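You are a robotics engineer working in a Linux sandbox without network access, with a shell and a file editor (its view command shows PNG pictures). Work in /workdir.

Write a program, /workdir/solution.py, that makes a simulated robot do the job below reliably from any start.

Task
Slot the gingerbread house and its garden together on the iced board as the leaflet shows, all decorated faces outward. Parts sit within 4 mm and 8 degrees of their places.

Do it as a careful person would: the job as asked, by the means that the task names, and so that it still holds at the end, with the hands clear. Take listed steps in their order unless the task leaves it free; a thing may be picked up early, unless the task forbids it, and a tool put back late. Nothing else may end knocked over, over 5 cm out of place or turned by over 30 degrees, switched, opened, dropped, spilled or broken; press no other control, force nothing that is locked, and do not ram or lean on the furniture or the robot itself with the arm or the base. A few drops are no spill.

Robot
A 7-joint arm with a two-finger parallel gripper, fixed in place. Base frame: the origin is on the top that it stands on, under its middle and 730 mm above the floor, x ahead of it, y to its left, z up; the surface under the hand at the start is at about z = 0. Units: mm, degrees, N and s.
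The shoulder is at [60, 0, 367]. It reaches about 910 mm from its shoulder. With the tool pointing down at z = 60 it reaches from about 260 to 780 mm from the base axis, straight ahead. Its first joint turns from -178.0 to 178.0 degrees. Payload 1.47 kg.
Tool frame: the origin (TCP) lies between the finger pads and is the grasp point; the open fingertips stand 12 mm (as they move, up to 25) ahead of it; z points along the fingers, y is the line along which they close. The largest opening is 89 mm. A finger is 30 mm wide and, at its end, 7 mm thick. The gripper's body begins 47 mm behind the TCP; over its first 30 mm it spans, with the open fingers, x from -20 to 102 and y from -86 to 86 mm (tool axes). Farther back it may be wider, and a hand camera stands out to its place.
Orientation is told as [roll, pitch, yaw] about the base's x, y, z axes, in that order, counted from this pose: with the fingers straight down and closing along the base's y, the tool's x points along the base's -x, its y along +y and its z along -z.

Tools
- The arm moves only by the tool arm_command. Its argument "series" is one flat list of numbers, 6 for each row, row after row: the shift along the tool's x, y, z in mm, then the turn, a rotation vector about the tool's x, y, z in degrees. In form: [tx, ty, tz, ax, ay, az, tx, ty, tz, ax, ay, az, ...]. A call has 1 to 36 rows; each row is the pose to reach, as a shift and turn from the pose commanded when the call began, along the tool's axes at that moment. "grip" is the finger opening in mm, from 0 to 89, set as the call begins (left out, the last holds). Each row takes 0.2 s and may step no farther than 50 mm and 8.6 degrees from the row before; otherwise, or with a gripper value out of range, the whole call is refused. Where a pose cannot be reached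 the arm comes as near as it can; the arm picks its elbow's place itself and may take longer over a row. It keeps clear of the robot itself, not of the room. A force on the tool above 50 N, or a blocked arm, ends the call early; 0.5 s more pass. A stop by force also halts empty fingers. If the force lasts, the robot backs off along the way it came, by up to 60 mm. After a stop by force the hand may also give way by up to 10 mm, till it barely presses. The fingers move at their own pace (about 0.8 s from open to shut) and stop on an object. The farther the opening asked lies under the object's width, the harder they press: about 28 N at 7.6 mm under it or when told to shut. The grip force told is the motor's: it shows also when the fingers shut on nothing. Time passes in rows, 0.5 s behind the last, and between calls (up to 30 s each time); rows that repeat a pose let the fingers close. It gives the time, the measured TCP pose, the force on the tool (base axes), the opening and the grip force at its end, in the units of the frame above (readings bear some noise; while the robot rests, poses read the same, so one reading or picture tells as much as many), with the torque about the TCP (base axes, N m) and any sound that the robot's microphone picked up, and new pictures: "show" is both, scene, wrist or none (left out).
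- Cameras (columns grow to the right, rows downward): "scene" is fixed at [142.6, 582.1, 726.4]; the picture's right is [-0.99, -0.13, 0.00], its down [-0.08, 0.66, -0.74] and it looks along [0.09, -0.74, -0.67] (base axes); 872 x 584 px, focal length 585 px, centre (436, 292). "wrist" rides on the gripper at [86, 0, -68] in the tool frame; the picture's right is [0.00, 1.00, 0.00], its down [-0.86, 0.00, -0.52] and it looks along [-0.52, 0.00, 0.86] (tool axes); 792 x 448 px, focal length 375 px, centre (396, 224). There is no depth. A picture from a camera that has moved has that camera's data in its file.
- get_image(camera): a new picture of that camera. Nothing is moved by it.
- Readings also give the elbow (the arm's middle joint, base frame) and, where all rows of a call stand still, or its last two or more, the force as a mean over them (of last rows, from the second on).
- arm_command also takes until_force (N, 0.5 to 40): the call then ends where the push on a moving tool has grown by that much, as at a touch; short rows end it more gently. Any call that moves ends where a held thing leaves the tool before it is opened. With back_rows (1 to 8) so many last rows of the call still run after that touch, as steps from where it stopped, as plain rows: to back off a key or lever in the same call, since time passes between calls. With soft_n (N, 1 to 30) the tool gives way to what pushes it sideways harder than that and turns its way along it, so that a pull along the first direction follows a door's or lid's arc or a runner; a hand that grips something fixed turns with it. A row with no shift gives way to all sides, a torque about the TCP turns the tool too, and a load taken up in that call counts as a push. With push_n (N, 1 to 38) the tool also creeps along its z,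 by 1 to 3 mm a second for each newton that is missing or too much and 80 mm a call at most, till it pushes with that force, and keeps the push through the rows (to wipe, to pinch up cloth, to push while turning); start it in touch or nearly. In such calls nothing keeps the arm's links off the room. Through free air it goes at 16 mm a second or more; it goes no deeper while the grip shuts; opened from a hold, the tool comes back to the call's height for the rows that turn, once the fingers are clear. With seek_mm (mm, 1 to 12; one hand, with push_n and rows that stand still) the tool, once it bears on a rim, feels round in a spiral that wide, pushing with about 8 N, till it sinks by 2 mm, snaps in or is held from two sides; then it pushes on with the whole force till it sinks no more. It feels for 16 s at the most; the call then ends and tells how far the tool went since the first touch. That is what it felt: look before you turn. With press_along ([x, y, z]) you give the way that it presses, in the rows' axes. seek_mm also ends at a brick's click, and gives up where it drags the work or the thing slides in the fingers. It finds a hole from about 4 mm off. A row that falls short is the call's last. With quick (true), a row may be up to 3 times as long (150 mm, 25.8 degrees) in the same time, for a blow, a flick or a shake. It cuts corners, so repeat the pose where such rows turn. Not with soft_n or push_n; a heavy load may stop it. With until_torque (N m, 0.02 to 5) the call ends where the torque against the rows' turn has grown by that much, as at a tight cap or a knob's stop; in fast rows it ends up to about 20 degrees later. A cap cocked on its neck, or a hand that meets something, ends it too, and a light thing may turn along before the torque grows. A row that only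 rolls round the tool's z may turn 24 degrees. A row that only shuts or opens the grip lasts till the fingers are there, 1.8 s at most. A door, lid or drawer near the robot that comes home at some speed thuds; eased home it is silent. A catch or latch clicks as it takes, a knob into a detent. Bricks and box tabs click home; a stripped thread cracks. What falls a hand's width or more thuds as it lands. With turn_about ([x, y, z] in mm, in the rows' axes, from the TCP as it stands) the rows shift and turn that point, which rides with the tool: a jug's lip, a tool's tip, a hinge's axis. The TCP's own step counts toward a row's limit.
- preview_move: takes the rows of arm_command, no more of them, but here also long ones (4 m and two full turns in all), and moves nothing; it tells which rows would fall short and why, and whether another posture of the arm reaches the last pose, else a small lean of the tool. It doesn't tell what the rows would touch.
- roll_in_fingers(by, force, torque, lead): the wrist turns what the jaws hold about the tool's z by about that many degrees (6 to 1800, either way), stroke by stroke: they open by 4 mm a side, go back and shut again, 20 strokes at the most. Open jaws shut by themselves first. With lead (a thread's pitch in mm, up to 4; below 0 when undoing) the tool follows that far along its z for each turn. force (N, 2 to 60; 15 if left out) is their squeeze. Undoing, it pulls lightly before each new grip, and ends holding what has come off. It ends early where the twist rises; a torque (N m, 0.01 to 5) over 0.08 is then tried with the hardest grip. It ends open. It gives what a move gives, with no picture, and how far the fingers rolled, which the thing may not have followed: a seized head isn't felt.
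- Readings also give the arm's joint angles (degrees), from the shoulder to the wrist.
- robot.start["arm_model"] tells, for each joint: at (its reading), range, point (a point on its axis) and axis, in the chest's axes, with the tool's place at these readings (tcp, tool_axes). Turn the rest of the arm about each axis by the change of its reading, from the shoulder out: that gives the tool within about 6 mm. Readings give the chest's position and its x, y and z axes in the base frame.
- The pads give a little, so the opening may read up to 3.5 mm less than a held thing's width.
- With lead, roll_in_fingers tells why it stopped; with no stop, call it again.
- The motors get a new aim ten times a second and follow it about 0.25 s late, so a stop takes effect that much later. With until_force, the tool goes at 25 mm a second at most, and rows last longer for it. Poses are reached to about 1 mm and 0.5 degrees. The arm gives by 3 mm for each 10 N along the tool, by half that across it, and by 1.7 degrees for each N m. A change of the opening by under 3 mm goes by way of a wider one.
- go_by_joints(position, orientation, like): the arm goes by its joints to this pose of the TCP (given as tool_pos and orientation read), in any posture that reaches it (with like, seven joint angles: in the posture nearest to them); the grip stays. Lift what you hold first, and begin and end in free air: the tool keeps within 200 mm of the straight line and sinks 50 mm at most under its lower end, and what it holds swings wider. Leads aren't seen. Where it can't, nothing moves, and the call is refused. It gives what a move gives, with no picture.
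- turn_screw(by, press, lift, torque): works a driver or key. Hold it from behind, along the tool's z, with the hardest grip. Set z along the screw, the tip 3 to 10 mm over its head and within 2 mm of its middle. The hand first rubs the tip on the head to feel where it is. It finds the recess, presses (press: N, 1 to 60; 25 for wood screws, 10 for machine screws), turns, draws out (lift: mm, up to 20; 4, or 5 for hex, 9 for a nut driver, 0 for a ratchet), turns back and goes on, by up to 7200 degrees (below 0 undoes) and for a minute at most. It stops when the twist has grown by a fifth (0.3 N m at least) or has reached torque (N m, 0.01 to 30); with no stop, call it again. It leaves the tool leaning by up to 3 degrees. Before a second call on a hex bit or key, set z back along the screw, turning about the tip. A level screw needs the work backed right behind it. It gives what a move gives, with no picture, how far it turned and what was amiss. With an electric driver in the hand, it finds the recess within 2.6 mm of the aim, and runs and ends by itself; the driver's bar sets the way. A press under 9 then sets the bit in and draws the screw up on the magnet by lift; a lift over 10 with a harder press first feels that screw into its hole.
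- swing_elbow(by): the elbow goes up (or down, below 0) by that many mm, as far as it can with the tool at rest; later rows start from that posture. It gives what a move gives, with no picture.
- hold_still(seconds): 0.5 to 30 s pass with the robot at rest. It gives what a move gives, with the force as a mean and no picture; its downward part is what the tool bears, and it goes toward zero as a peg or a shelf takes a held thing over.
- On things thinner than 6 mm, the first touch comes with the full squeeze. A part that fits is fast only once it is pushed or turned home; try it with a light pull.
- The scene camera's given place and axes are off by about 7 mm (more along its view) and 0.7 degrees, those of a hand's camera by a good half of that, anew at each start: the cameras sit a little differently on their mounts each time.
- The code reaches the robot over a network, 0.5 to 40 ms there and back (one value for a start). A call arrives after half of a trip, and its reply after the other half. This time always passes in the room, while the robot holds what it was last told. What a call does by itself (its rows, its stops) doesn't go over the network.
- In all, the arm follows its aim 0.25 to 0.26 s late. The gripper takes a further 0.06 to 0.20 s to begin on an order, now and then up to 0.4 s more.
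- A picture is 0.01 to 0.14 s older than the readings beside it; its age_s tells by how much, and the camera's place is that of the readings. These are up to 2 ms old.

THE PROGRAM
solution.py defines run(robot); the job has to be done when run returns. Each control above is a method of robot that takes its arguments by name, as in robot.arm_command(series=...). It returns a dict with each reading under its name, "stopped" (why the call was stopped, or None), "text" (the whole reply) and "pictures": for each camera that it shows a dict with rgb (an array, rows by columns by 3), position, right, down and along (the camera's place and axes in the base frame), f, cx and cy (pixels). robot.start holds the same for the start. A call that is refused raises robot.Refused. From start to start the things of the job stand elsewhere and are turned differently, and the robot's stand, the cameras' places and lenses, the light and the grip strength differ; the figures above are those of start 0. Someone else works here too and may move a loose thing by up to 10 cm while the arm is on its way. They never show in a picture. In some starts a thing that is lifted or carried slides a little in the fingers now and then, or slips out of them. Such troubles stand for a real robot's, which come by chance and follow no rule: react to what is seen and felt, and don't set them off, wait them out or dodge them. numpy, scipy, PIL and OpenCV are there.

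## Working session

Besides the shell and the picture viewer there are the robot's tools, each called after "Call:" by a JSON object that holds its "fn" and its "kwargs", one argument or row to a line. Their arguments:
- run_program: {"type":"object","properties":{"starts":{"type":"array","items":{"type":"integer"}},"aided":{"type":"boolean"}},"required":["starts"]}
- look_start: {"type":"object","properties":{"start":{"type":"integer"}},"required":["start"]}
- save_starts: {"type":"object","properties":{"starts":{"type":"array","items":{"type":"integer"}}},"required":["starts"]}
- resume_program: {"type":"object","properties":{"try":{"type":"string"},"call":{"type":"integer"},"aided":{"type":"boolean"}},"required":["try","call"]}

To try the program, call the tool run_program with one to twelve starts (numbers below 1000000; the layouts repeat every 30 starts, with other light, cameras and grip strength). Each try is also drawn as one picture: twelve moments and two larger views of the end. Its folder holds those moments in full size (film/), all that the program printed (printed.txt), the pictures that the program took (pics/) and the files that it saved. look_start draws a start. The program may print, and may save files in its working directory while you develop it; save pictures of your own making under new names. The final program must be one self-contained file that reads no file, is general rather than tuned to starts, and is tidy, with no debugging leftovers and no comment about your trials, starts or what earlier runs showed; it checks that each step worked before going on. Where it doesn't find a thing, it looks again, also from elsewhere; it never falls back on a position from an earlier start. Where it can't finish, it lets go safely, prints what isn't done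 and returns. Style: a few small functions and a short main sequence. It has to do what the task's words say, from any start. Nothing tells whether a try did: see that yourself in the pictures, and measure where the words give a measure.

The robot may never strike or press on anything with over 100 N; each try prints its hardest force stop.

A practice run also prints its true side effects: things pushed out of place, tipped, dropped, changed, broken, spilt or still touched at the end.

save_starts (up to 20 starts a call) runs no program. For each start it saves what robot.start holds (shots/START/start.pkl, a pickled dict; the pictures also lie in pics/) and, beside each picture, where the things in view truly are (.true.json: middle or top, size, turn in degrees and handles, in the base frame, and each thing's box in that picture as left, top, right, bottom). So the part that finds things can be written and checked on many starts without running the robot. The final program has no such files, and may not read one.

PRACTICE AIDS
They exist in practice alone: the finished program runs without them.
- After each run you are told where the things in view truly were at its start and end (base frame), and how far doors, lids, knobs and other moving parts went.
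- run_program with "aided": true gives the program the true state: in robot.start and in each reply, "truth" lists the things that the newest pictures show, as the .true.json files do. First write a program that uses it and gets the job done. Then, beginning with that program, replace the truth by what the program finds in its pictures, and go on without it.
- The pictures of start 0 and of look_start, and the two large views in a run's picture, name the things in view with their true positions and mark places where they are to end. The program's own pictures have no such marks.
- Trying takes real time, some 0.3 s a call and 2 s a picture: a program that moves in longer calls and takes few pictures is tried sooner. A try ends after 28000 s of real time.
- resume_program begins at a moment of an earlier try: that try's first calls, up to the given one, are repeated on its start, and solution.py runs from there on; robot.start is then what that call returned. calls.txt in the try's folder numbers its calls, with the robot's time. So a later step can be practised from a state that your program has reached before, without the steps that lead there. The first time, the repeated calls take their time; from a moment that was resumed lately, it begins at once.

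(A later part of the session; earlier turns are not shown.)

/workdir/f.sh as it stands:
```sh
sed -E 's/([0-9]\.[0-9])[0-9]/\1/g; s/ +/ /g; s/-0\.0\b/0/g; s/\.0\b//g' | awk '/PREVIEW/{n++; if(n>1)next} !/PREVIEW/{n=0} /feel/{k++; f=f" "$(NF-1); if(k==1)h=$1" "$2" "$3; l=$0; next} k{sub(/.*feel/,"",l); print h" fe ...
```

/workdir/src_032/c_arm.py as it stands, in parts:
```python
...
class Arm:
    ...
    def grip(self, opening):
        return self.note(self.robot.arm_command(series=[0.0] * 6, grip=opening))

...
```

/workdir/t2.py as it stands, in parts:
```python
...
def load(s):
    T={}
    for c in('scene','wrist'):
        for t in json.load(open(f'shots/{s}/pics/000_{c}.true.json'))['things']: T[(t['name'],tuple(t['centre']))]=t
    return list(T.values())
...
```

Call:
{"fn": "run_program", "kwargs": {
  "starts": [0,1,2,3,4,6,7,14,17,20,55,44]
}}

```text
start 0: the program ran to its end; ended at 741 s after 715 calls; force stops 0; side effects: ginger back broken; picture: runs/033_start0/film.png
truly, at the start (base frame, mm): iced board middle [292.0, -118.0, 10.0], turned -94.0 degrees; ridge biscuit middle [357.0, -483.0, 36.0], turned -110.0 degrees; door gable middle [327.0, 212.0, 63.0], turned -86.0 degrees; window gable middle [366.0, 214.0, 63.0], turned -86.0 degrees; chimney biscuit middle [192.0, -513.0, 36.0], turned -110.0 degrees; gingerbread man middle [296.0, -371.0, 44.0], turned -110.0 degrees; snowman biscuit middle [267.0, -450.0, 45.0], turned -110.0 degrees; wall biscuit middle [171.0, 201.0, 43.0], turned -86.0 degrees; roof biscuit middle [249.0, 206.0, 56.0], turned -86.0 degrees; forked tree biscuit middle [237.0, -530.0, 47.0], turned -110.0 degrees; pointed tree biscuit middle [341.0, -387.0, 51.0], turned -110.0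 degrees; fence biscuit middle [251.0, -354.0, 30.0], turned -110.0 degrees; wall biscuit middle [210.0, 204.0, 43.0], turned -86.0 degrees; roof biscuit middle [288.0, 209.0, 56.0], turned -86.0 degrees; forked tree biscuit middle [282.0, -547.0, 47.0], turned -110.0 degrees; pointed tree biscuit middle [312.0, -467.0, 51.0], turned -110.0 degrees
truly, at the end (base frame, mm): iced board middle [292.0, -118.0, 10.0], turned -94.0 degrees; ridge biscuit middle [357.0, -483.0, 36.0], turned -110.0 degrees; door gable middle [327.0, 212.0, 63.0], turned -86.0 degrees; window gable middle [5650.0, 7600.0, -60673.0], turned -86.0 degrees; chimney biscuit middle [192.0, -513.0, 36.0], turned -110.0 degrees; gingerbread man middle [296.0, -371.0, 44.0], turned -110.0 degrees; snowman biscuit middle [267.0, -450.0, 45.0], turned -110.0 degrees; wall biscuit middle [165.0, 201.0, 43.0], turned -86.0 degrees; roof biscuit middle [249.0, 206.0, 56.0], turned -86.0 degrees; forked tree biscuit middle [237.0, -530.0, 47.0], turned -110.0 degrees; pointed tree biscuit middle [342.0, -387.0, 51.0], turned -110.0 degrees; fence biscuit middle [251.0, -354.0, 30.0], turned -110.0 degrees; wall biscuit middle [210.0, 203.0, 43.0], turned -86.0 degrees; roof biscuit middle [288.0, 209.0, 56.0], turned -86.0 degrees; forked tree biscuit middle [282.0, -546.0, 47.0], turned -110.0 degrees; pointed tree biscuit middle [312.0, -467.0, 51.0], turned -110.0 degrees
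cpu 19 clock 741.3 last:  741.3 c714 #15 n 256 shut 22.40 full [[7.15 19.50 False] [7.15 19.40 True]]

start 1: the program ran to its end; ended at 683 s after 657 calls; force stops 0; side effects: none; picture: runs/033_start1/film.png
truly, at the start (base frame, mm): iced board middle [278.0, 28.0, 10.0], turned -88.0 degrees; ridge biscuit middle [276.0, -286.0, 36.0], turned -87.0 degrees; door gable middle [291.0, 312.0, 63.0], turned -92.0 degrees; chimney biscuit middle [137.0, -380.0, 36.0], turned -87.0 degrees; gingerbread man middle [175.0, -207.0, 44.0], turned -87.0 degrees; snowman biscuit middle [180.0, -292.0, 45.0], turned -87.0 degrees; wall biscuit middle [135.0, 317.0, 43.0], turned -92.0 degrees; roof biscuit middle [213.0, 314.0, 56.0], turned -92.0 degrees; forked tree biscuit middle [185.0, -377.0, 47.0], turned -87.0 degrees; pointed tree biscuit middle [223.0, -204.0, 51.0], turned -87.0 degrees; fence biscuit middle [127.0, -210.0, 30.0], turned -87.0 degrees; wall biscuit middle [174.0, 316.0, 43.0], turned -92.0 degrees; roof biscuit middle [252.0, 313.0, 56.0], turned -92.0 degrees; forked tree biscuit middle [233.0, -374.0, 47.0], turned -87.0 degrees; pointed tree biscuit middle [228.0, -289.0, 51.0], turned -87.0 degrees; fence biscuit middle [132.0, -295.0, 30.0], turned -87.0 degrees
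truly, at the end (base frame, mm): iced board middle [278.0, 28.0, 10.0], turned -88.0 degrees; ridge biscuit middle [276.0, -286.0, 36.0], turned -87.0 degrees; door gable middle [291.0, 312.0, 63.0], turned -92.0 degrees; chimney biscuit middle [137.0, -380.0, 36.0], turned -87.0 degrees; gingerbread man middle [175.0, -207.0, 44.0], turned -87.0 degrees; snowman biscuit middle [180.0, -292.0, 45.0], turned -87.0 degrees; wall biscuit middle [135.0, 317.0, 43.0], turned -92.0 degrees; roof biscuit middle [213.0, 314.0, 56.0], turned -92.0 degrees; forked tree biscuit middle [185.0, -377.0, 47.0], turned -87.0 degrees; pointed tree biscuit middle [223.0, -204.0, 51.0], turned -87.0 degrees; fence biscuit middle [127.0, -210.0, 30.0], turned -87.0 degrees; wall biscuit middle [174.0, 315.0, 43.0], turned -92.0 degrees; roof biscuit middle [252.0, 313.0, 56.0], turned -92.0 degrees; forked tree biscuit middle [233.0, -373.0, 47.0], turned -87.0 degrees; pointed tree biscuit middle [228.0, -289.0, 51.0], turned -87.0 degrees; fence biscuit middle [132.0, -295.0, 30.0], turned -87.0 degrees
cpu 18 clock 683.3 last:  683.3 c656 #14 n 240 shut 14.50 full [[7.25 15.80 False] [7.15 16.90 False] [7.15 15.90 False]]

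start 2: the program ran to its end; ended at 699 s after 659 calls; force stops 0; side effects: none; picture: runs/033_start2/film.png
truly, at the start (base frame, mm): iced board middle [282.0, 51.0, 10.0], turned -87.0 degrees; ridge biscuit middle [417.0, -303.0, 36.0], turned -79.0 degrees; door gable middle [296.0, 334.0, 63.0], turned -87.0 degrees; window gable middle [334.0, 336.0, 63.0], turned -87.0 degrees; chimney biscuit middle [291.0, -413.0, 36.0], turned -79.0 degrees; gingerbread man middle [307.0, -237.0, 44.0], turned -79.0 degrees; snowman biscuit middle [323.0, -320.0, 45.0], turned -79.0 degrees; wall biscuit middle [140.0, 326.0, 43.0], turned -87.0 degrees; roof biscuit middle [218.0, 330.0, 56.0], turned -87.0 degrees; forked tree biscuit middle [339.0, -404.0, 47.0], turned -79.0 degrees; pointed tree biscuit middle [354.0, -228.0, 51.0], turned -79.0 degrees; fence biscuit middle [260.0, -246.0, 30.0], turned -79.0 degrees; wall biscuit middle [179.0, 328.0, 43.0], turned -87.0 degrees; roof biscuit middle [257.0, 332.0, 56.0], turned -87.0 degrees; forked tree biscuit middle [386.0, -395.0, 47.0], turned -79.0 degrees; pointed tree biscuit middle [370.0, -312.0, 51.0], turned -79.0 degrees
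truly, at the end (base frame, mm): iced board middle [282.0, 51.0, 10.0], turned -87.0 degrees; ridge biscuit middle [417.0, -303.0, 36.0], turned -79.0 degrees; door gable middle [296.0, 334.0, 63.0], turned -87.0 degrees; window gable middle [335.0, 336.0, 63.0], turned -87.0 degrees; chimney biscuit middle [291.0, -413.0, 36.0], turned -79.0 degrees; gingerbread man middle [307.0, -237.0, 44.0], turned -79.0 degrees; snowman biscuit middle [323.0, -320.0, 45.0], turned -79.0 degrees; wall biscuit middle [139.0, 326.0, 43.0], turned -87.0 degrees; roof biscuit middle [218.0, 330.0, 56.0], turned -87.0 degrees; forked tree biscuit middle [339.0, -404.0, 47.0], turned -79.0 degrees; pointed tree biscuit middle [354.0, -228.0, 51.0], turned -79.0 degrees; fence biscuit middle [260.0, -246.0, 30.0], turned -79.0 degrees; wall biscuit middle [179.0, 328.0, 43.0], turned -87.0 degrees; roof biscuit middle [257.0, 332.0, 56.0], turned -87.0 degrees; forked tree biscuit middle [385.0, -396.0, 47.0], turned -79.0 degrees; pointed tree biscuit middle [370.0, -312.0, 51.0], turned -79.0 degrees
cpu 18 clock 698.8 last:  698.8 c658 #14 n 240 shut 19.10 full []

start 3: the program ran to its end; ended at 786 s after 745 calls; force stops 0; side effects: ginger stem2 broken; picture: runs/033_start3/film.png
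truly, at the start (base frame, mm): iced board middle [279.0, 40.0, 10.0], turned -98.0 degrees; ridge biscuit middle [298.0, -321.0, 36.0], turned -82.0 degrees; door gable middle [286.0, 350.0, 63.0], turned -89.0 degrees; window gable middle [325.0, 351.0, 63.0], turned -89.0 degrees; chimney biscuit middle [168.0, -426.0, 36.0], turned -82.0 degrees; gingerbread man middle [191.0, -251.0, 44.0], turned -82.0 degrees; snowman biscuit middle [203.0, -335.0, 45.0], turned -82.0 degrees; wall biscuit middle [130.0, 347.0, 43.0], turned -89.0 degrees; roof biscuit middle [208.0, 349.0, 56.0], turned -89.0 degrees; forked tree biscuit middle [216.0, -419.0, 47.0], turned -82.0 degrees; pointed tree biscuit middle [239.0, -244.0, 51.0], turned -82.0 degrees; fence biscuit middle [144.0, -257.0, 30.0], turned -82.0 degrees; wall biscuit middle [169.0, 348.0, 43.0], turned -89.0 degrees; roof biscuit middle [247.0, 349.0, 56.0], turned -89.0 degrees; forked tree biscuit middle [263.0, -412.0, 47.0], turned -82.0 degrees; pointed tree biscuit middle [251.0, -328.0, 51.0], turned -82.0 degrees
truly, at the end (base frame, mm): iced board middle [279.0, 40.0, 10.0], turned -98.0 degrees; ridge biscuit middle [298.0, -321.0, 36.0], turned -82.0 degrees; door gable middle [286.0, 349.0, 63.0], turned -89.0 degrees; window gable middle [326.0, 351.0, 63.0], turned -89.0 degrees; chimney biscuit middle [168.0, -426.0, 36.0], turned -82.0 degrees; gingerbread man middle [191.0, -251.0, 44.0], turned -82.0 degrees; snowman biscuit middle [203.0, -335.0, 45.0], turned -82.0 degrees; wall biscuit middle [131.0, 347.0, 43.0], turned -89.0 degrees; roof biscuit middle [208.0, 349.0, 56.0], turned -89.0 degrees; forked tree biscuit middle [216.0, -419.0, 47.0], turned -82.0 degrees; pointed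 tree biscuit middle [239.0, -243.0, 51.0], turned -82.0 degrees; fence biscuit middle [144.0, -257.0, 30.0], turned -82.0 degrees; wall biscuit middle [170.0, 348.0, 43.0], turned -89.0 degrees; roof biscuit middle [247.0, 349.0, 56.0], turned -89.0 degrees; forked tree biscuit middle [14650.0, 7750.0, -60701.0], turned -82.0 degrees; pointed tree biscuit middle [251.0, -328.0, 51.0], turned -82.0 degrees
cpu 19 clock 786.0 last:  786.0 c744 #15 n 272 shut 20.10 full [[7.15 7.30 True] [7.15 20.80 False] [7.15 20.10 False] [7.15 21.20 False]]

start 4: the program ran to its end; ended at 680 s after 649 calls; force stops 0; side effects: none; picture: runs/033_start4/film.png
truly, at the start (base frame, mm): iced board middle [248.0, 240.0, 10.0], turned -88.0 degrees; ridge biscuit middle [386.0, -117.0, 36.0], turned -104.0 degrees; door gable middle [328.0, 560.0, 63.0], turned -90.0 degrees; window gable middle [367.0, 560.0, 63.0], turned -90.0 degrees; chimney biscuit middle [225.0, -163.0, 36.0], turned -104.0 degrees; gingerbread man middle [314.0, -11.0, 44.0], turned -104.0 degrees; snowman biscuit middle [293.0, -93.0, 45.0], turned -104.0 degrees; wall biscuit middle [172.0, 560.0, 43.0], turned -90.0 degrees; roof biscuit middle [250.0, 560.0, 56.0], turned -90.0 degrees; forked tree biscuit middle [272.0, -175.0, 47.0], turned -104.0 degrees; pointed tree biscuit middle [361.0, -22.0, 51.0], turned -104.0 degrees; fence biscuit middle [268.0, 1.0, 30.0], turned -104.0 degrees; wall biscuit middle [211.0, 560.0, 43.0], turned -90.0 degrees; roof biscuit middle [289.0, 560.0, 56.0], turned -90.0 degrees; forked tree biscuit middle [318.0, -187.0, 47.0], turned -104.0 degrees; pointed tree biscuit middle [340.0, -105.0, 51.0], turned -104.0 degrees
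truly, at the end (base frame, mm): iced board middle [248.0, 240.0, 10.0], turned -88.0 degrees; ridge biscuit middle [386.0, -117.0, 36.0], turned -104.0 degrees; door gable middle [327.0, 559.0, 63.0], turned -90.0 degrees; window gable middle [367.0, 560.0, 63.0], turned -90.0 degrees; chimney biscuit middle [225.0, -163.0, 36.0], turned -104.0 degrees; gingerbread man middle [314.0, -11.0, 44.0], turned -104.0 degrees; snowman biscuit middle [293.0, -93.0, 45.0], turned -104.0 degrees; wall biscuit middle [171.0, 560.0, 43.0], turned -90.0 degrees; roof biscuit middle [250.0, 560.0, 56.0], turned -90.0 degrees; forked tree biscuit middle [272.0, -175.0, 47.0], turned -104.0 degrees; pointed tree biscuit middle [361.0, -22.0, 51.0], turned -104.0 degrees; fence biscuit middle [268.0, 1.0, 30.0], turned -104.0 degrees; wall biscuit middle [210.0, 560.0, 43.0], turned -90.0 degrees; roof biscuit middle [289.0, 560.0, 56.0], turned -90.0 degrees; forked tree biscuit middle [318.0, -187.0, 47.0], turned -104.0 degrees; pointed tree biscuit middle [340.0, -105.0, 51.0], turned -104.0 degrees
cpu 19 clock 679.7 last:  679.7 c648 #14 n 240 shut 22.50 full []

start 6: the program ran to its end; ended at 685 s after 649 calls; force stops 0; side effects: none; picture: runs/033_start6/film.png
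truly, at the start (base frame, mm): iced board middle [251.0, 251.0, 10.0], turned -88.0 degrees; ridge biscuit middle [393.0, -129.0, 36.0], turned -101.0 degrees; door gable middle [363.0, 533.0, 63.0], turned -93.0 degrees; window gable middle [402.0, 531.0, 63.0], turned -93.0 degrees; chimney biscuit middle [235.0, -184.0, 36.0], turned -101.0 degrees; gingerbread man middle [316.0, -27.0, 44.0], turned -101.0 degrees; snowman biscuit middle [299.0, -110.0, 45.0], turned -101.0 degrees; wall biscuit middle [207.0, 541.0, 43.0], turned -93.0 degrees; roof biscuit middle [285.0, 537.0, 56.0], turned -93.0 degrees; forked tree biscuit middle [282.0, -193.0, 47.0], turned -101.0 degrees; pointed tree biscuit middle [363.0, -36.0, 51.0], turned -101.0 degrees; fence biscuit middle [269.0, -17.0, 30.0], turned -101.0 degrees; wall biscuit middle [246.0, 539.0, 43.0], turned -93.0 degrees; roof biscuit middle [324.0, 535.0, 56.0], turned -93.0 degrees; forked tree biscuit middle [329.0, -203.0, 47.0], turned -101.0 degrees; pointed tree biscuit middle [346.0, -120.0, 51.0], turned -101.0 degrees
truly, at the end (base frame, mm): iced board middle [251.0, 251.0, 10.0], turned -88.0 degrees; ridge biscuit middle [393.0, -129.0, 36.0], turned -101.0 degrees; door gable middle [363.0, 533.0, 63.0], turned -93.0 degrees; window gable middle [401.0, 531.0, 63.0], turned -93.0 degrees; chimney biscuit middle [235.0, -184.0, 36.0], turned -101.0 degrees; gingerbread man middle [316.0, -27.0, 44.0], turned -101.0 degrees; snowman biscuit middle [299.0, -110.0, 45.0], turned -101.0 degrees; wall biscuit middle [207.0, 542.0, 43.0], turned -92.0 degrees; roof biscuit middle [285.0, 537.0, 56.0], turned -93.0 degrees; forked tree biscuit middle [282.0, -193.0, 47.0], turned -101.0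 degrees; pointed tree biscuit middle [363.0, -36.0, 51.0], turned -101.0 degrees; fence biscuit middle [269.0, -17.0, 30.0], turned -101.0 degrees; wall biscuit middle [245.0, 539.0, 43.0], turned -93.0 degrees; roof biscuit middle [324.0, 535.0, 56.0], turned -93.0 degrees; forked tree biscuit middle [330.0, -203.0, 47.0], turned -101.0 degrees; pointed tree biscuit middle [346.0, -120.0, 51.0], turned -101.0 degrees
cpu 18 clock 685.2 last:  685.2 c648 #14 n 240 shut 15.90 full []

start 7: the program ran to its end; ended at 674 s after 649 calls; force stops 0; side effects: none; picture: runs/033_start7/film.png
truly, at the start (base frame, mm): iced board middle [262.0, 235.0, 10.0], turned -98.0 degrees; ridge biscuit middle [324.0, -82.0, 36.0], turned -67.0 degrees; door gable middle [282.0, 534.0, 63.0], turned -103.0 degrees; window gable middle [320.0, 525.0, 63.0], turned -103.0 degrees; chimney biscuit middle [224.0, -217.0, 36.0], turned -67.0 degrees; gingerbread man middle [203.0, -41.0, 44.0], turned -67.0 degrees; snowman biscuit middle [236.0, -120.0, 45.0], turned -67.0 degrees; wall biscuit middle [130.0, 570.0, 43.0], turned -103.0 degrees; roof biscuit middle [206.0, 552.0, 56.0], turned -103.0 degrees; forked tree biscuit middle [269.0, -198.0, 47.0], turned -67.0 degrees; pointed tree biscuit middle [247.0, -23.0, 51.0], turned -67.0 degrees; wall biscuit middle [168.0, 561.0, 43.0], turned -103.0 degrees; roof biscuit middle [244.0, 543.0, 56.0], turned -103.0 degrees; forked tree biscuit middle [313.0, -179.0, 47.0], turned -67.0 degrees; pointed tree biscuit middle [280.0, -101.0, 51.0], turned -67.0 degrees; fence biscuit middle [192.0, -138.0, 30.0], turned -67.0 degrees
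truly, at the end (base frame, mm): iced board middle [262.0, 235.0, 10.0], turned -98.0 degrees; ridge biscuit middle [324.0, -82.0, 36.0], turned -67.0 degrees; door gable middle [282.0, 534.0, 63.0], turned -103.0 degrees; window gable middle [320.0, 524.0, 63.0], turned -103.0 degrees; chimney biscuit middle [224.0, -217.0, 36.0], turned -67.0 degrees; gingerbread man middle [203.0, -41.0, 44.0], turned -67.0 degrees; snowman biscuit middle [236.0, -120.0, 45.0], turned -67.0 degrees; wall biscuit middle [130.0, 570.0, 43.0], turned -103.0 degrees; roof biscuit middle [206.0, 552.0, 56.0], turned -103.0 degrees; forked tree biscuit middle [269.0, -198.0, 47.0], turned -67.0 degrees; pointed tree biscuit middle [247.0, -23.0, 51.0], turned -67.0 degrees; wall biscuit middle [168.0, 561.0, 43.0], turned -103.0 degrees; roof biscuit middle [244.0, 543.0, 56.0], turned -103.0 degrees; forked tree biscuit middle [312.0, -180.0, 47.0], turned -67.0 degrees; pointed tree biscuit middle [280.0, -101.0, 51.0], turned -67.0 degrees; fence biscuit middle [192.0, -138.0, 30.0], turned -67.0 degrees
cpu 18 clock 673.9 last:  673.9 c648 #14 n 240 shut 15.30 full [[7.15 15.50 False]]

start 14: the program ran to its end; ended at 691 s after 649 calls; force stops 0; side effects: none; picture: runs/033_start14/film.png
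truly, at the start (base frame, mm): iced board middle [241.0, 220.0, 10.0], turned -91.0 degrees; ridge biscuit middle [395.0, -92.0, 36.0], turned -90.0 degrees; door gable middle [386.0, 526.0, 63.0], turned -98.0 degrees; window gable middle [425.0, 520.0, 63.0], turned -98.0 degrees; chimney biscuit middle [250.0, -176.0, 36.0], turned -90.0 degrees; gingerbread man middle [299.0, -7.0, 44.0], turned -90.0 degrees; snowman biscuit middle [299.0, -92.0, 45.0], turned -90.0 degrees; wall biscuit middle [232.0, 548.0, 43.0], turned -98.0 degrees; roof biscuit middle [309.0, 537.0, 56.0], turned -98.0 degrees; forked tree biscuit middle [298.0, -177.0, 47.0], turned -90.0 degrees; pointed tree biscuit middle [347.0, -7.0, 51.0], turned -90.0 degrees; fence biscuit middle [251.0, -6.0, 30.0], turned -90.0 degrees; wall biscuit middle [270.0, 542.0, 43.0], turned -98.0 degrees; roof biscuit middle [347.0, 531.0, 56.0], turned -98.0 degrees; forked tree biscuit middle [346.0, -177.0, 47.0], turned -90.0 degrees; pointed tree biscuit middle [347.0, -92.0, 51.0], turned -90.0 degrees
truly, at the end (base frame, mm): iced board middle [241.0, 220.0, 10.0], turned -91.0 degrees; ridge biscuit middle [395.0, -92.0, 36.0], turned -90.0 degrees; door gable middle [386.0, 525.0, 63.0], turned -98.0 degrees; window gable middle [425.0, 520.0, 63.0], turned -98.0 degrees; chimney biscuit middle [250.0, -176.0, 36.0], turned -90.0 degrees; gingerbread man middle [299.0, -7.0, 44.0], turned -90.0 degrees; snowman biscuit middle [299.0, -92.0, 45.0], turned -90.0 degrees; wall biscuit middle [232.0, 546.0, 43.0], turned -98.0 degrees; roof biscuit middle [309.0, 537.0, 56.0], turned -98.0 degrees; forked tree biscuit middle [298.0, -177.0, 47.0], turned -90.0 degrees; pointed tree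 biscuit middle [347.0, -7.0, 51.0], turned -90.0 degrees; fence biscuit middle [251.0, -6.0, 30.0], turned -90.0 degrees; wall biscuit middle [271.0, 542.0, 43.0], turned -98.0 degrees; roof biscuit middle [347.0, 531.0, 56.0], turned -98.0 degrees; forked tree biscuit middle [347.0, -177.0, 47.0], turned -90.0 degrees; pointed tree biscuit middle [347.0, -92.0, 51.0], turned -90.0 degrees
cpu 18 clock 691.1 last:  691.1 c648 #14 n 240 shut 15.90 full []

start 17: the program ran to its end; ended at 688 s after 645 calls; force stops 0; side effects: none; picture: runs/033_start17/film.png
truly, at the start (base frame, mm): iced board middle [405.0, 73.0, 10.0], turned -139.0 degrees; ridge biscuit middle [287.0, -291.0, 36.0], turned -119.0 degrees; door gable middle [689.0, 231.0, 63.0], turned -135.0 degrees; window gable middle [717.0, 203.0, 63.0], turned -135.0 degrees; chimney biscuit middle [120.0, -295.0, 36.0], turned -119.0 degrees; gingerbread man middle [245.0, -170.0, 44.0], turned -119.0 degrees; snowman biscuit middle [203.0, -244.0, 45.0], turned -119.0 degrees; wall biscuit middle [579.0, 342.0, 43.0], turned -135.0 degrees; roof biscuit middle [634.0, 286.0, 56.0], turned -135.0 degrees; forked tree biscuit middle [162.0, -318.0, 47.0], turned -119.0 degrees; pointed tree biscuit middle [287.0, -194.0, 51.0], turned -119.0 degrees; fence biscuit middle [203.0, -146.0, 30.0], turned -119.0 degrees; wall biscuit middle [607.0, 314.0, 43.0], turned -135.0 degrees; roof biscuit middle [662.0, 259.0, 56.0], turned -135.0 degrees; forked tree biscuit middle [203.0, -342.0, 47.0], turned -119.0 degrees; pointed tree biscuit middle [245.0, -268.0, 51.0], turned -119.0 degrees
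truly, at the end (base frame, mm): iced board middle [405.0, 73.0, 10.0], turned -139.0 degrees; ridge biscuit middle [287.0, -291.0, 36.0], turned -119.0 degrees; door gable middle [690.0, 231.0, 63.0], turned -135.0 degrees; window gable middle [717.0, 203.0, 63.0], turned -135.0 degrees; chimney biscuit middle [120.0, -295.0, 36.0], turned -119.0 degrees; gingerbread man middle [245.0, -170.0, 44.0], turned -119.0 degrees; snowman biscuit middle [203.0, -244.0, 45.0], turned -119.0 degrees; wall biscuit middle [579.0, 342.0, 43.0], turned -135.0 degrees; roof biscuit middle [634.0, 286.0, 56.0], turned -135.0 degrees; forked tree biscuit middle [162.0, -318.0, 47.0], turned -119.0 degrees; pointed tree biscuit middle [287.0, -194.0, 51.0], turned -119.0 degrees; fence biscuit middle [203.0, -146.0, 30.0], turned -119.0 degrees; wall biscuit middle [607.0, 314.0, 43.0], turned -135.0 degrees; roof biscuit middle [662.0, 259.0, 56.0], turned -135.0 degrees; forked tree biscuit middle [203.0, -342.0, 47.0], turned -119.0 degrees; pointed tree biscuit middle [245.0, -268.0, 51.0], turned -119.0 degrees
cpu 18 clock 688.5 last:  688.5 c644 #14 n 240 shut 18.50 full [[7.15 15.80 False] [7.15 16.70 False] [7.15 17.80 False]]

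start 20: the program ran to its end; ended at 738 s after 719 calls; force stops 0; side effects: ginger back broken; picture: runs/033_start20/film.png
truly, at the start (base frame, mm): iced board middle [253.0, 230.0, 10.0], turned -84.0 degrees; ridge biscuit middle [359.0, -170.0, 36.0], turned -120.0 degrees; door gable middle [262.0, 520.0, 63.0], turned -90.0 degrees; window gable middle [301.0, 520.0, 63.0], turned -90.0 degrees; chimney biscuit middle [192.0, -172.0, 36.0], turned -120.0 degrees; gingerbread man middle [318.0, -49.0, 44.0], turned -120.0 degrees; snowman biscuit middle [276.0, -122.0, 45.0], turned -120.0 degrees; wall biscuit middle [106.0, 520.0, 43.0], turned -90.0 degrees; roof biscuit middle [184.0, 520.0, 56.0], turned -90.0 degrees; forked tree biscuit middle [233.0, -196.0, 47.0], turned -120.0 degrees; pointed tree biscuit middle [360.0, -73.0, 51.0], turned -120.0 degrees; fence biscuit middle [277.0, -25.0, 30.0], turned -120.0 degrees; wall biscuit middle [145.0, 520.0, 43.0], turned -90.0 degrees; roof biscuit middle [223.0, 520.0, 56.0], turned -90.0 degrees; forked tree biscuit middle [275.0, -220.0, 47.0], turned -120.0 degrees; pointed tree biscuit middle [317.0, -146.0, 51.0], turned -120.0 degrees
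truly, at the end (base frame, mm): iced board middle [253.0, 230.0, 10.0], turned -84.0 degrees; ridge biscuit middle [359.0, -170.0, 36.0], turned -120.0 degrees; door gable middle [262.0, 520.0, 63.0], turned -90.0 degrees; window gable middle [5650.0, 7950.0, -60673.0], turned -90.0 degrees; chimney biscuit middle [192.0, -172.0, 36.0], turned -120.0 degrees; gingerbread man middle [318.0, -49.0, 44.0], turned -120.0 degrees; snowman biscuit middle [276.0, -122.0, 45.0], turned -120.0 degrees; wall biscuit middle [106.0, 518.0, 43.0], turned -90.0 degrees; roof biscuit middle [184.0, 520.0, 56.0], turned -90.0 degrees; forked tree biscuit middle [233.0, -196.0, 47.0], turned -120.0 degrees; pointed tree biscuit middle [360.0, -73.0, 51.0], turned -120.0 degrees; fence biscuit middle [277.0, -25.0, 30.0], turned -120.0 degrees; wall biscuit middle [145.0, 520.0, 43.0], turned -89.0 degrees; roof biscuit middle [223.0, 520.0, 56.0], turned -90.0 degrees; forked tree biscuit middle [275.0, -220.0, 47.0], turned -120.0 degrees; pointed tree biscuit middle [317.0, -146.0, 51.0], turned -120.0 degrees
cpu 19 clock 738.3 last:  738.3 c718 #15 n 264 shut 21.80 full [[7.15 21.10 True]]

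start 55: the program ran to its end; ended at 688 s after 663 calls; force stops 0; side effects: none; picture: runs/033_start55/film.png
truly, at the start (base frame, mm): iced board middle [261.0, -4.0, 10.0], turned -85.0 degrees; ridge biscuit middle [213.0, -325.0, 36.0], turned -79.0 degrees; door gable middle [318.0, 304.0, 63.0], turned -88.0 degrees; window gable middle [357.0, 306.0, 63.0], turned -88.0 degrees; chimney biscuit middle [88.0, -436.0, 36.0], turned -79.0 degrees; gingerbread man middle [103.0, -260.0, 44.0], turned -79.0 degrees; snowman biscuit middle [119.0, -344.0, 45.0], turned -79.0 degrees; wall biscuit middle [162.0, 299.0, 43.0], turned -88.0 degrees; roof biscuit middle [240.0, 302.0, 56.0], turned -88.0 degrees; forked tree biscuit middle [135.0, -427.0, 47.0], turned -79.0 degrees; pointed tree biscuit middle [150.0, -251.0, 51.0], turned -79.0 degrees; fence biscuit middle [56.0, -269.0, 30.0], turned -79.0 degrees; wall biscuit middle [201.0, 300.0, 43.0], turned -88.0 degrees; roof biscuit middle [279.0, 303.0, 56.0], turned -88.0 degrees; forked tree biscuit middle [182.0, -418.0, 47.0], turned -79.0 degrees; pointed tree biscuit middle [166.0, -335.0, 51.0], turned -79.0 degrees
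truly, at the end (base frame, mm): iced board middle [261.0, -4.0, 10.0], turned -85.0 degrees; ridge biscuit middle [213.0, -325.0, 36.0], turned -79.0 degrees; door gable middle [309.0, 304.0, 63.0], turned -88.0 degrees; window gable middle [357.0, 306.0, 63.0], turned -88.0 degrees; chimney biscuit middle [88.0, -436.0, 36.0], turned -79.0 degrees; gingerbread man middle [103.0, -260.0, 44.0], turned -79.0 degrees; snowman biscuit middle [119.0, -344.0, 45.0], turned -79.0 degrees; wall biscuit middle [162.0, 298.0, 43.0], turned -88.0 degrees; roof biscuit middle [240.0, 302.0, 56.0], turned -88.0 degrees; forked tree biscuit middle [135.0, -427.0, 47.0], turned -79.0 degrees; pointed tree biscuit middle [150.0, -251.0, 51.0], turned -79.0 degrees; fence biscuit middle [56.0, -269.0, 30.0], turned -79.0 degrees; wall biscuit middle [201.0, 300.0, 43.0], turned -88.0 degrees; roof biscuit middle [279.0, 303.0, 56.0], turned -88.0 degrees; forked tree biscuit middle [183.0, -418.0, 47.0], turned -79.0 degrees; pointed tree biscuit middle [166.0, -335.0, 51.0], turned -79.0 degrees
cpu 18 clock 688.0 last:  688.0 c662 #14 n 240 shut 23.00 full []

start 44: the program ran to its end; ended at 700 s after 649 calls; force stops 0; side effects: none; picture: runs/033_start44/film.png
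truly, at the start (base frame, mm): iced board middle [241.0, 220.0, 10.0], turned -91.0 degrees; ridge biscuit middle [395.0, -92.0, 36.0], turned -90.0 degrees; door gable middle [386.0, 526.0, 63.0], turned -98.0 degrees; window gable middle [425.0, 520.0, 63.0], turned -98.0 degrees; chimney biscuit middle [250.0, -176.0, 36.0], turned -90.0 degrees; gingerbread man middle [299.0, -7.0, 44.0], turned -90.0 degrees; snowman biscuit middle [299.0, -92.0, 45.0], turned -90.0 degrees; wall biscuit middle [232.0, 548.0, 43.0], turned -98.0 degrees; roof biscuit middle [309.0, 537.0, 56.0], turned -98.0 degrees; forked tree biscuit middle [298.0, -177.0, 47.0], turned -90.0 degrees; pointed tree biscuit middle [347.0, -7.0, 51.0], turned -90.0 degrees; fence biscuit middle [251.0, -6.0, 30.0], turned -90.0 degrees; wall biscuit middle [270.0, 542.0, 43.0], turned -98.0 degrees; roof biscuit middle [347.0, 531.0, 56.0], turned -98.0 degrees; forked tree biscuit middle [346.0, -177.0, 47.0], turned -90.0 degrees; pointed tree biscuit middle [347.0, -92.0, 51.0], turned -90.0 degrees
truly, at the end (base frame, mm): iced board middle [241.0, 220.0, 10.0], turned -91.0 degrees; ridge biscuit middle [395.0, -92.0, 36.0], turned -90.0 degrees; door gable middle [386.0, 526.0, 63.0], turned -98.0 degrees; window gable middle [425.0, 520.0, 63.0], turned -98.0 degrees; chimney biscuit middle [250.0, -176.0, 36.0], turned -90.0 degrees; gingerbread man middle [299.0, -7.0, 44.0], turned -90.0 degrees; snowman biscuit middle [299.0, -92.0, 45.0], turned -90.0 degrees; wall biscuit middle [232.0, 548.0, 43.0], turned -98.0 degrees; roof biscuit middle [309.0, 537.0, 56.0], turned -98.0 degrees; forked tree biscuit middle [298.0, -177.0, 47.0], turned -90.0 degrees; pointed tree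 biscuit middle [347.0, -7.0, 51.0], turned -90.0 degrees; fence biscuit middle [251.0, -6.0, 30.0], turned -90.0 degrees; wall biscuit middle [271.0, 542.0, 43.0], turned -98.0 degrees; roof biscuit middle [347.0, 531.0, 56.0], turned -98.0 degrees; forked tree biscuit middle [346.0, -177.0, 47.0], turned -90.0 degrees; pointed tree biscuit middle [347.0, -92.0, 51.0], turned -90.0 degrees
cpu 18 clock 700.0 last:  700.0 c648 #14 n 240 shut 20.60 full [[7.15 19.80 False]]
```

```bash
cd /workdir && python3 - <<'E'
import pickle,glob,numpy as np
A=[]
for f in sorted(glob.glob('runs/033*/grip.pkl')):
    D=pickle.load(open(f,'rb')); A+=D
    s=''
    for a in (7.45,7.35,7.25):
        F=np.array([d['f'] for d in D if d['ask']==a and d['f']<7])
        s+=' | %.2f max %.1f p90 %.1f >2.9 %.2f >3.6 %.2f >4.2 %.2f'%(a,F.max(),np.percentile(F,90),(F>2.9).mean(),(F>3.6).mean(),(F>4.2).mean())
    print(f[9:17],D[0]['shut'],s)
for a in (7.45,7.35,7.25,7.15):
    S=[d for d in A if d['ask']==a]; print(a,len(S),'full',sum(d['f']>7 or d['crash'] for d in S))
for d in A:
    if d['f']>7 or d['crash']: print(d['name'],d['k'],d['ask'],round(d['pre'],1),d['w0'],d['w'],d['f'],d['crash'],round(d['dt'],1),np.round(d['err'],1),d['F'])
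E
```

```text
start0/g 22.4  | 7.45 max 3.8 p90 2.5 >2.9 0.06 >3.6 0.02 >4.2 0.00 | 7.35 max 4.3 p90 2.8 >2.9 0.08 >3.6 0.05 >4.2 0.02 | 7.25 max 5.1 p90 4.2 >2.9 0.25 >3.6 0.16 >4.2 0.09
start1/g 14.5  | 7.45 max 3.3 p90 2.1 >2.9 0.03 >3.6 0.00 >4.2 0.00 | 7.35 max 3.6 p90 2.5 >2.9 0.08 >3.6 0.00 >4.2 0.00 | 7.25 max 4.2 p90 3.6 >2.9 0.27 >3.6 0.10 >4.2 0.00
start14/ 15.9  | 7.45 max 2.9 p90 1.0 >2.9 0.00 >3.6 0.00 >4.2 0.00 | 7.35 max 3.7 p90 2.4 >2.9 0.07 >3.6 0.02 >4.2 0.00 | 7.25 max 3.9 p90 3.6 >2.9 0.28 >3.6 0.05 >4.2 0.00
start17/ 18.5  | 7.45 max 2.9 p90 2.3 >2.9 0.00 >3.6 0.00 >4.2 0.00 | 7.35 max 3.6 p90 2.3 >2.9 0.05 >3.6 0.00 >4.2 0.00 | 7.25 max 4.4 p90 3.2 >2.9 0.17 >3.6 0.07 >4.2 0.03
start2/g 19.1  | 7.45 max 3.7 p90 2.8 >2.9 0.10 >3.6 0.02 >4.2 0.00 | 7.35 max 4.2 p90 2.4 >2.9 0.07 >3.6 0.03 >4.2 0.00 | 7.25 max 4.1 p90 3.6 >2.9 0.30 >3.6 0.08 >4.2 0.00
start20/ 21.8  | 7.45 max 3.6 p90 1.7 >2.9 0.05 >3.6 0.00 >4.2 0.00 | 7.35 max 4.3 p90 2.2 >2.9 0.03 >3.6 0.03 >4.2 0.02 | 7.25 max 4.9 p90 4.5 >2.9 0.33 >3.6 0.30 >4.2 0.14
start3/g 20.1  | 7.45 max 3.6 p90 2.3 >2.9 0.06 >3.6 0.00 >4.2 0.00 | 7.35 max 4.4 p90 3.1 >2.9 0.10 >3.6 0.10 >4.2 0.01 | 7.25 max 5.1 p90 4.5 >2.9 0.44 >3.6 0.31 >4.2 0.15
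start4/g 22.5  | 7.45 max 3.1 p90 1.8 >2.9 0.05 >3.6 0.00 >4.2 0.00 | 7.35 max 4.0 p90 3.0 >2.9 0.12 >3.6 0.03 >4.2 0.00 | 7.25 max 5.3 p90 4.4 >2.9 0.40 >3.6 0.33 >4.2 0.17
start44/ 20.6  | 7.45 max 3.5 p90 1.8 >2.9 0.05 >3.6 0.00 >4.2 0.00 | 7.35 max 4.4 p90 2.4 >2.9 0.07 >3.6 0.07 >4.2 0.03 | 7.25 max 4.8 p90 4.0 >2.9 0.32 >3.6 0.23 >4.2 0.08
start55/ 23.0  | 7.45 max 3.5 p90 1.5 >2.9 0.02 >3.6 0.00 >4.2 0.00 | 7.35 max 4.6 p90 3.0 >2.9 0.12 >3.6 0.08 >4.2 0.07 | 7.25 max 4.8 p90 4.1 >2.9 0.25 >3.6 0.18 >4.2 0.08
start6/g 15.9  | 7.45 max 2.5 p90 1.6 >2.9 0.00 >3.6 0.00 >4.2 0.00 | 7.35 max 4.1 p90 2.5 >2.9 0.08 >3.6 0.03 >4.2 0.00 | 7.25 max 4.3 p90 3.7 >2.9 0.33 >3.6 0.15 >4.2 0.02
start7/g 15.3  | 7.45 max 2.7 p90 2.0 >2.9 0.00 >3.6 0.00 >4.2 0.00 | 7.35 max 3.6 p90 2.0 >2.9 0.02 >3.6 0.00 >4.2 0.00 | 7.25 max 3.6 p90 3.2 >2.9 0.18 >3.6 0.00 >4.2 0.00
7.45 738 full 0
7.35 738 full 0
7.25 738 full 1
7.15 738 full 14
right wall 7 7.15 13.5 14.0 7.8 19.5 False 1.1 [ 1.1  0.   0.3  0.1 -0.1  0.3] [-0.5, -0.2, 0.2]
window gable 15 7.15 13.2 12.8 8.1 19.4 True 0.9 [ 0.1  0.3 -0.6 -0.3  0.4 -0.1] [-0.5, -0.3, -0.1]
window gable 26 7.25 13.1 12.9 8.3 15.8 False 1.1 [0.5 0.6 0.2 0.2 0.1 0.1] [-0.3, -0.3, 1.0]
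door gable 15 7.15 12.9 13.0 7.8 16.9 False 1.1 [ 0.4 -0.2  0.1 -0.  -0.1 -0.2] [0.4, -0.4, 0.3]
left forked tree 47 7.15 13.2 12.8 8.2 15.9 False 1.0 [-0.2  0.5  0.1 -0.   0.1  0.2] [0.3, -0.2, -0.2]
right wall 15 7.15 12.7 12.9 8.0 15.8 False 0.9 [-1.1 -0.1  0.4  0.   0.   0. ] [-0.4, 0.7, -0.9]
window gable 39 7.15 13.5 12.8 7.9 16.7 False 1.0 [-0.2  0.4 -0.3 -0.1 -0.1 -0.3] [0.3, 0.4, -0.5]
door gable 47 7.15 13.9 14.2 7.8 17.8 False 1.1 [ 0.6  0.8 -0.4 -0.3  0.1  0.1] [0.0, -0.1, -0.5]
window gable 23 7.15 13.6 13.9 8.4 21.1 True 1.1 [-0.6 -0.3  0.3  0.1  0.   0.2] [-1.2, -0.5, -0.5]
left forked tree 31 7.15 13.8 14.1 9.3 7.3 True 1.6 [-0.5 -0.5  0.1  0.1  0.1  0.4] [0.1, -0.3, -0.7]
left pointed tree 11 7.15 12.6 12.6 7.9 20.8 False 1.0 [ 0.9  0.6  0.2 -0.2 -0.2 -0.1] [-0.4, 0.5, -0.7]
left pointed tree 23 7.15 12.1 12.0 8.0 20.1 False 0.9 [ 0.4  1.  -0.7 -0.  -0.2 -0. ] [-0.5, -0.5, 0.7]
left pointed tree 39 7.15 12.2 11.9 7.8 21.2 False 0.9 [ 0.2  0.6  0.2  0.   0.4 -0. ] [-0.5, 0.5, -0.1]
left wall 23 7.15 13.6 14.1 8.0 19.8 False 0.9 [ 0.2 -0.  -0.4  0.3 -0.1  0.1] [-0.1, -0.5, 0.4]
window gable 31 7.15 12.5 11.9 8.0 15.5 False 1.1 [ 0.8  0.8  0.  -0.1 -0.1 -0. ] [0.5, 0.1, -0.7]
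```

```bash
cd /workdir && awk '/left roof plan/{f=1} f' runs/032_start30/log.txt | grep -v -E "pinch|grasp|there" | sh f.sh 130 | head -70
```

```text
 449.4 c315 #46 left roof plan 0 lean [33 0]
 449.4 c317 #46 left roof plan 0 lean [0 0]
 456 c323 #47 sight large rack 0.9 [-0.4 0 0]
 466.7 c332 #48 sight large rack 1 [0.1 0 -0.1]
 466.7 c332 #48 held true[0.7 -0.7 0] yaw -0 tilt 0 [-2 -0.3 3.7 0.8 1.2 -0.1] 0.8 F 3.9
 468.9 c334 #49 sight large rack 1 [0 -0.1 0]
 468.9 c334 #49 held true[0.3 -0.5 0.7] yaw 0 tilt 0 [-0.1 0 -7.9 0.3 0.2 -0.2] 0.8 F 3.6
 476.6 c336 #50 sight large rack 1 [-0.5 0.7 0]
 476.6 c336 #50 held true[0.2 0.7 0.3] yaw 0 tilt 1 [-1.4 -0.4 -0.4 -0.1 -0.3 0.1] 0.6 F 4.5
 476.6 c338 #50 SHORT arm_command [124.7 -99.7 -84.2 153.5 -88.7 101.4 -175.4] n: row 7 (row 7: joint 7 at its end (1 is at the sh
482.5 c339 #50 feel x1: 8 last [0 0] 8 24
 483.3 c341 #50 SHORT arm_command [123.7 -72.1 -90.6 153.8 -82.5 73.9 -175.7] n: row 1 (row 1: joint 7 at its end (1 is at the sho
485.8 c342 #50 feel x4: 8 9 10 19 last [-1.3 -0.1] 19 24
 499.5 c352 #51 sight large rack 1 [1.6 0.2 -0.4]
 499.5 c352 #51 held true[0.1 -0.6 -0.6] yaw 0 tilt 1 [-1.4 0 -0.1 0.3 0.9 -0.4] 0.6 F 3.5
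 503.5 c356 #52 sight large rack 0.8 [0 -0.3 -0.2]
 503.5 c356 #52 placed true[1 0.3 0] yaw -0 tilt 0 0.8
 515.3 c362 #52 left roof plan 0 lean [33 0]
 523.4 c368 #53 sight large rack 0.9 [0.1 -0.4 0.1]
 555.5 c397 #54 sight large rack 1 [0 0.1 0]
 555.5 c397 #54 held true[1.1 -0.2 0] yaw -0 tilt 0 [0.1 -0.6 -0.1 -0.2 -0.1 0] 0.9 F 4.3
 568.4 c400 #55 sight large rack 0 [0 0 0]
 568.4 c400 #55 held true[1 0.1 0.1] yaw 0 tilt 62 [0.1 -0.5 -0.1 -0.1 -0.1 0] 0.3 F 4.1
 586.8 c407 #56 sight board 0.8 [1.1 -0.8 0]
 586.8 c407 #56 held true[0.8 1.1 -12.3] yaw -8 tilt 62 [0 -0.1 0 0.2 0.3 -0.4] 0.9 F 4.4
 586.8 c408 #56 droop true[3.2 1.1 9] yaw 7 tilt 62 -16.2
 597.5 c415 #57 hook true[2.7 -5.4 2.4] yaw -2 tilt 53 False 4.7 6.8
 601.6 c418 #58 sight board 0.9 [-0.2 0.4 0.1]
 601.6 c418 #58 held true[2.5 0.7 0.8] yaw 0 tilt 60 [0 0 0 0.9 0.4 -0.5] 0.9 F 4.6
 601.6 c419 #58 droop true[2.6 0.7 9.8] yaw 6 tilt 60 -23.1
 612.3 c426 #59 hook true[2.5 -5.3 3.5] yaw -2 tilt 53 False 4.8 7.2
 616.5 c429 #60 sight board 0.8 [0 0.2 0.1]
 616.5 c429 #60 held true[3 1.8 0.6] yaw 0 tilt 60 [0 -0.1 0 1.3 0.3 -0.4] 0.9 F 4.6
 616.5 c430 #60 droop true[3 1.8 11.5] yaw 7 tilt 60 -31.4
 627.3 c437 #61 hook true[3.2 -0.2 0.6] yaw -1 tilt 52 True 4.3 4.3
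632.8 c439 #61 feel x25: 16 14 11 18 14 8 5 15 9 7 3 18 13 7 10 10 9 6 4 3 8 9 6 11 20 last [1.6 1.9] 20 31
 736 c516 #62 sight board 0.7 [0 -0.2 -0.1]
 736 c516 #62 held true[1.2 1.6 -0.7] yaw -0 tilt 60 [0 -0.2 0 1.5 0.3 -0.3] 1 F 4.5
 736 c517 #62 droop true[1.6 1.6 7.6] yaw 5 tilt 60 -37.9
 747.8 c524 #63 hook true[1.9 -5.1 1.6] yaw -3 tilt 53 True 4.5 5.7
749.5 c526 #63 feel x7: 0 0 0 0 0 0 0 last [-0.4 1.1] 0 31
 767.5 c547 #63 STOP stopped in row 6: the arm was blocked (hand on something outside); the commanded [-0.3 0.1 -0.9]
769.2 c547 #63 feel x2: 0 0 last [1.7 0.4] 0 31
 773.8 c553 #63 STOP stopped in row 7: the arm was blocked (hand on something outside); the commanded [0.4 0.6 -0.4]
775.7 c553 #63 feel x2: 0 0 last [0.8 -1.3] 0 31
 780.5 c559 #63 STOP stopped in row 9: the arm was blocked (hand on something outside); the commanded [-1.3 -0.3 -0.7]
782.8 c559 #63 feel x1: 0 last [0.6 1.4] 0 31
 784.3 c562 #63 STOP stopped in row 6: the arm was blocked (hand on something outside); the commanded [1.3 0.5 -0.7]
785.8 c562 #63 feel x2: 0 0 last [2.3 -0.3] 0 31
 790.2 c568 #63 STOP stopped in row 8: the arm was blocked (hand on something outside); the commanded [0.8 0.4 -0.7]
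792.2 c568 #63 feel x1: 0 last [-1.4 1.4] 0 31
 793.6 c571 #63 STOP stopped in row 4: the arm was blocked (hand on something outside); the commanded [0 -0.8 0.2]
794.8 c571 #63 feel x2: 0 0 last [2 1.2] 0 31
 800 c577 #63 STOP stopped in row 7: the arm was blocked (hand on something outside); the commanded [0.2 0.4 -1]
801.8 c577 #63 feel x1: 0 last [-2.7 0] 0 31
 803.3 c580 #63 STOP stopped in row 6: the arm was blocked (hand on something outside); the commanded [0.3 -0.2 -0.8]
804.9 c580 #63 feel x1: 0 last [1.9 -1.4] 0 31
 806.4 c583 #63 STOP stopped in row 9: the arm was blocked (hand on something outside); the commanded [0.7 -0.3 -1.2]
808.5 c583 #63 feel x1: 0 last [-0.1 2] 0 31
 810 c586 #63 STOP stopped in row 3: the arm was blocked (hand on something outside); the commanded [0.1 -0.3 -1.3]
811 c586 #63 feel x2: 0 0 last [3 0.2] 0 31
 815.7 c592 #63 STOP stopped in row 7: the arm was blocked (hand on something outside); the commanded [0.7 -0.4 0.5]
817.6 c592 #63 feel x1: 0 last [-2.5 1.2] 0 31
 819 c595 #63 STOP stopped in row 3: the arm was blocked (hand on something outside); the commanded [0 0.4 -0.3]
820.1 c595 #63 feel x1: 0 last [0.7 -2.1] 0 31
 821.6 c598 #63 STOP stopped in row 8: the arm was blocked (hand on something outside); the commanded [0.2 0.2 -0.7]
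823.6 c598 #63 feel x1: 0 last [1.6 1.9] 0 31
 829.6 c603 #64 sight board 0.9 [-0.3 0.2 0.1]
 829.6 c603 #64 held true[1.8 3.1 -1.6] yaw 0 tilt 60 [-2.1 -0.5 1.2 2.1 1 -0.1] 1 F 5.1
 829.6 c604 #64 droop true[2.2 3.1 6.3] yaw 6 tilt 60 -44
```

```bash
cd /workdir && for s in 44 49; do awk '/ room /{f=1} f' runs/032_start$s/log.txt | grep -E "room|plan|pushed|find again|feel|SHORT|STOP" | sh f.sh 130 | head -32; done
```

```text
 718.9 c493 #65 room board 42 115
 722.9 c499 #65 board plan 0 lean [25 -10]
739.6 c507 #66 feel x1: 18 last [0 0] 18 20
 745.1 c508 #66 pushed [-1.6 0.5 2.1] 51.2 0.1
 756.4 c516 #67 find again board 0.8 [-2.5 -28 -8.8]
 756.4 c516 #67 room board 40.3 115
 759.7 c520 #67 board plan 0 lean [25 -10]
775.8 c528 #68 feel x1: 18 last [0 0] 18 20
 781.2 c529 #68 pushed [-1.5 -0.9 1.3] 51 0.1
 792.3 c537 #69 find again board 0.8 [-2.2 -26.9 -8.8]
 792.3 c537 #69 room board 38.7 115
 795.7 c541 #69 board plan 0 lean [25 -10]
812.1 c549 #70 feel x1: 19 last [0 0] 19 20
 817.4 c550 #70 pushed [-1.2 0 2.1] 50.6 0.1
 829.2 c558 #71 find again board 0.8 [-2.2 -25.8 -8.7]
 829.2 c558 #71 room board 37.3 115
 832.4 c562 #71 board plan 0 lean [25 -10]
848.5 c570 #72 feel x1: 19 last [0 0] 19 20
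 853.6 c571 #72 pushed [0 0.4 2.9] 51.3 0
 864.8 c579 #73 find again board 0.8 [-2.2 -24.7 -8.2]
 864.8 c579 #73 room board 35.4 115
 867.8 c583 #73 board plan 0 lean [25 -10]
881.7 c591 #74 feel x2: 6 19 last [-0.4 0.3] 19 20
 892.2 c595 #74 pushed [-1 0.5 2.8] 51 0
 903.4 c603 #75 find again board 0.8 [-2.1 -23.7 -7.8]
 907.8 c605 #75 room board 33.5 115
 908.8 c608 #75 board plan 0 lean [25 -10]
925.4 c616 #76 feel x1: 19 last [0 0] 19 20
 930.1 c617 #76 pushed [-1.6 0.4 2.4] 51.3 0
 941.7 c625 #77 find again board 0.8 [-1.6 -22.4 -7.5]
 941.7 c625 #77 room board 31.7 115
 944.8 c629 #77 board plan 0 lean [25 -10]
 760.2 c527 #67 room board 0 -42
 763.9 c532 #67 left forked tree plan 0 lean [0 0]
807.5 c564 #71 feel x3: 9 10 21 last [0 -0.6] 21 23
 828.2 c581 #73 right forked tree plan 0 lean [0 0]
868.5 c613 #77 feel x4: 8 7 7 20 last [0.7 0.6] 20 23
 892.3 c633 #79 left pointed tree plan 0 lean [0 0]
947.6 c661 #83 feel x1: 101 last [0 0] 101 104
 959.2 c672 #85 right pointed tree plan 0 lean [0 0]
1017.6 c704 #89 feel x1: 102 last [0 0] 102 104
1022.8 c709 #91 room small rack 2.5 0
1029.4 c715 #91 small rack plan 0 lean [-25 -10]
1045.9 c723 #92 feel x1: 19 last [0 0] 19 20
1047.7 c724 #92 pushed [-1.9 1.6 0.6] 49.6 0.1
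1058.5 c732 #93 find again small rack 0.9 [-0.2 -2.3 0]
1058.5 c732 #93 room small rack -3.2 0
```

```bash
cd /workdir && cat src/x_drag.py; ls runs | grep -E "^02[3-9]|^030"; grep -h -E "pushed|room|find again" runs/030_start14/log.txt | head -20; cat v1.py; cat src/x_cap.py | head -30
```

```text
def _run(robot):
    b=Builder(robot); arm=b.arm; b.survey()
    arm.grip(0)
    for stand,spot,force in ((b.board,(125,-10),12),(b.board,(-125,-10),25),(b.stands[2],(-100,72),12),(b.stands[2],(100,72),25)):
        t=stand.place@pose(*spot,stand.top+FINGERTIP,yaw=-90)@FINGERS_DOWN
        arm.travel(shifted(t,[0,0,130])); b.sight(stand); before=stand.place
        arm.follow([shifted(t,[0,0,8])],10,until_force=4)
        arm.follow([shifted(t,[0,0,-5])],1.5,until_force=4); log('touch',arm.at[2,3]-t[2,3],arm.reply['contact_force'])
        arm.follow([arm.at]*5,push_n=force); log('press',arm.at[2,3]-t[2,3],arm.reply['contact_force'])
        for k in range(2):
            arm.follow([shifted(arm.at,stand.place[:3,1]*8)],2,push_n=force); log('drag',(arm.at-t)[:3,3],arm.reply['contact_force'])
        arm.rise(130); arm.travel(overview(stand)); v=[b.look()]; b.eyes.search(v,stand); b.eyes.fit(v,[stand],(3,2.5))
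        log('moved',stand.name,to_twist(inv(before)@stand.place)[[0,1,5]],apply(inv(before)@stand.place,[*spot,0])[:2]-spot)
023_start0
023_start16
023_start17
023_start19
023_start26
024_start0
025_start0
025_start16
025_start17
025_start19
025_start26
026_start0
027_start17
027_start19
027_start26
028_start0
028_start16
028_start17
028_start19
028_start26
028_start9
029_start0
029_start16
029_start17
029_start19
029_start26
029_start9
030_start14
import sys
exec(open('rd.py').read())
L=looks(sys.argv[1]); idx=[int(a) for a in sys.argv[2].split(',')]
sheet([bright(img(L[i]),1.3) for i in idx],'v/a.png',cols=2,scale=float(sys.argv[3]) if len(sys.argv)>3 else 1)

def _run(robot):
    b=Builder(robot); arm=b.arm; shut=arm.grip(0)['grip_force']; log('shut',shut); arm.grip(89)
    b.survey(); rng=np.random.default_rng(1)
    def state(c):
        r=arm.note(robot.arm_command(series=[0.]*6,show='scene'))
        T=[t for t in r['truth'] if 'roof' in t['name']]
        if not T: return 'unseen'
        t=min(T,key=lambda t:norm(np.array(t['centre'])-c))
        return t
    def pinch(lo,hi=99,ask=7.2):
        for k in range(25):
            f=arm.grip(ask)['grip_force']
            if lo<=f<=hi: break
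            arm.grip(rng.uniform(11,14))
        return f,k
    def weight():
        return arm.note(robot.hold_still(seconds=6))['contact_force'][2]
    part=b.parts[6]; stand=part.stand
    def G(x,z,phi): return pose(x,0,z,pitch=phi)@pose(z=FINGERTIP)@FINGERS_DOWN
    def side(g):
        return max((g,g@pose(yaw=180)),key=lambda g:min(ease(stand.place@part.seat@g),15)+(g[0,0]<0))
    arm.travel(shifted(stand.place@part.seat@side(G(0,80,0)),[0,0,100]),CRUISE); b.sight(stand)
    P=stand.place@part.seat; c=apply(P,[0,0,50])
    levels=[(.11*shut,.16*shut,7.2),(.195*shut,99,7.2)]+[(7,10,4.3),(14,99,5.)]*(shut<16.5)
    for x,z,phi in ((30,80,0),(45,80,0),(60,80,0),(60,70,0),(68,45,27),(64.5,45,27),(62,60,45)):
        g=side(G(x,z,phi)); t=P@g
        arm.move(shifted(t,[0,0,70]),20)
        if not arm.move(t,8,until_force=4): log('blocked',x,z,phi); arm.move(shifted(arm.at,[0,0,70])); continue
        arm.settle(t)
```

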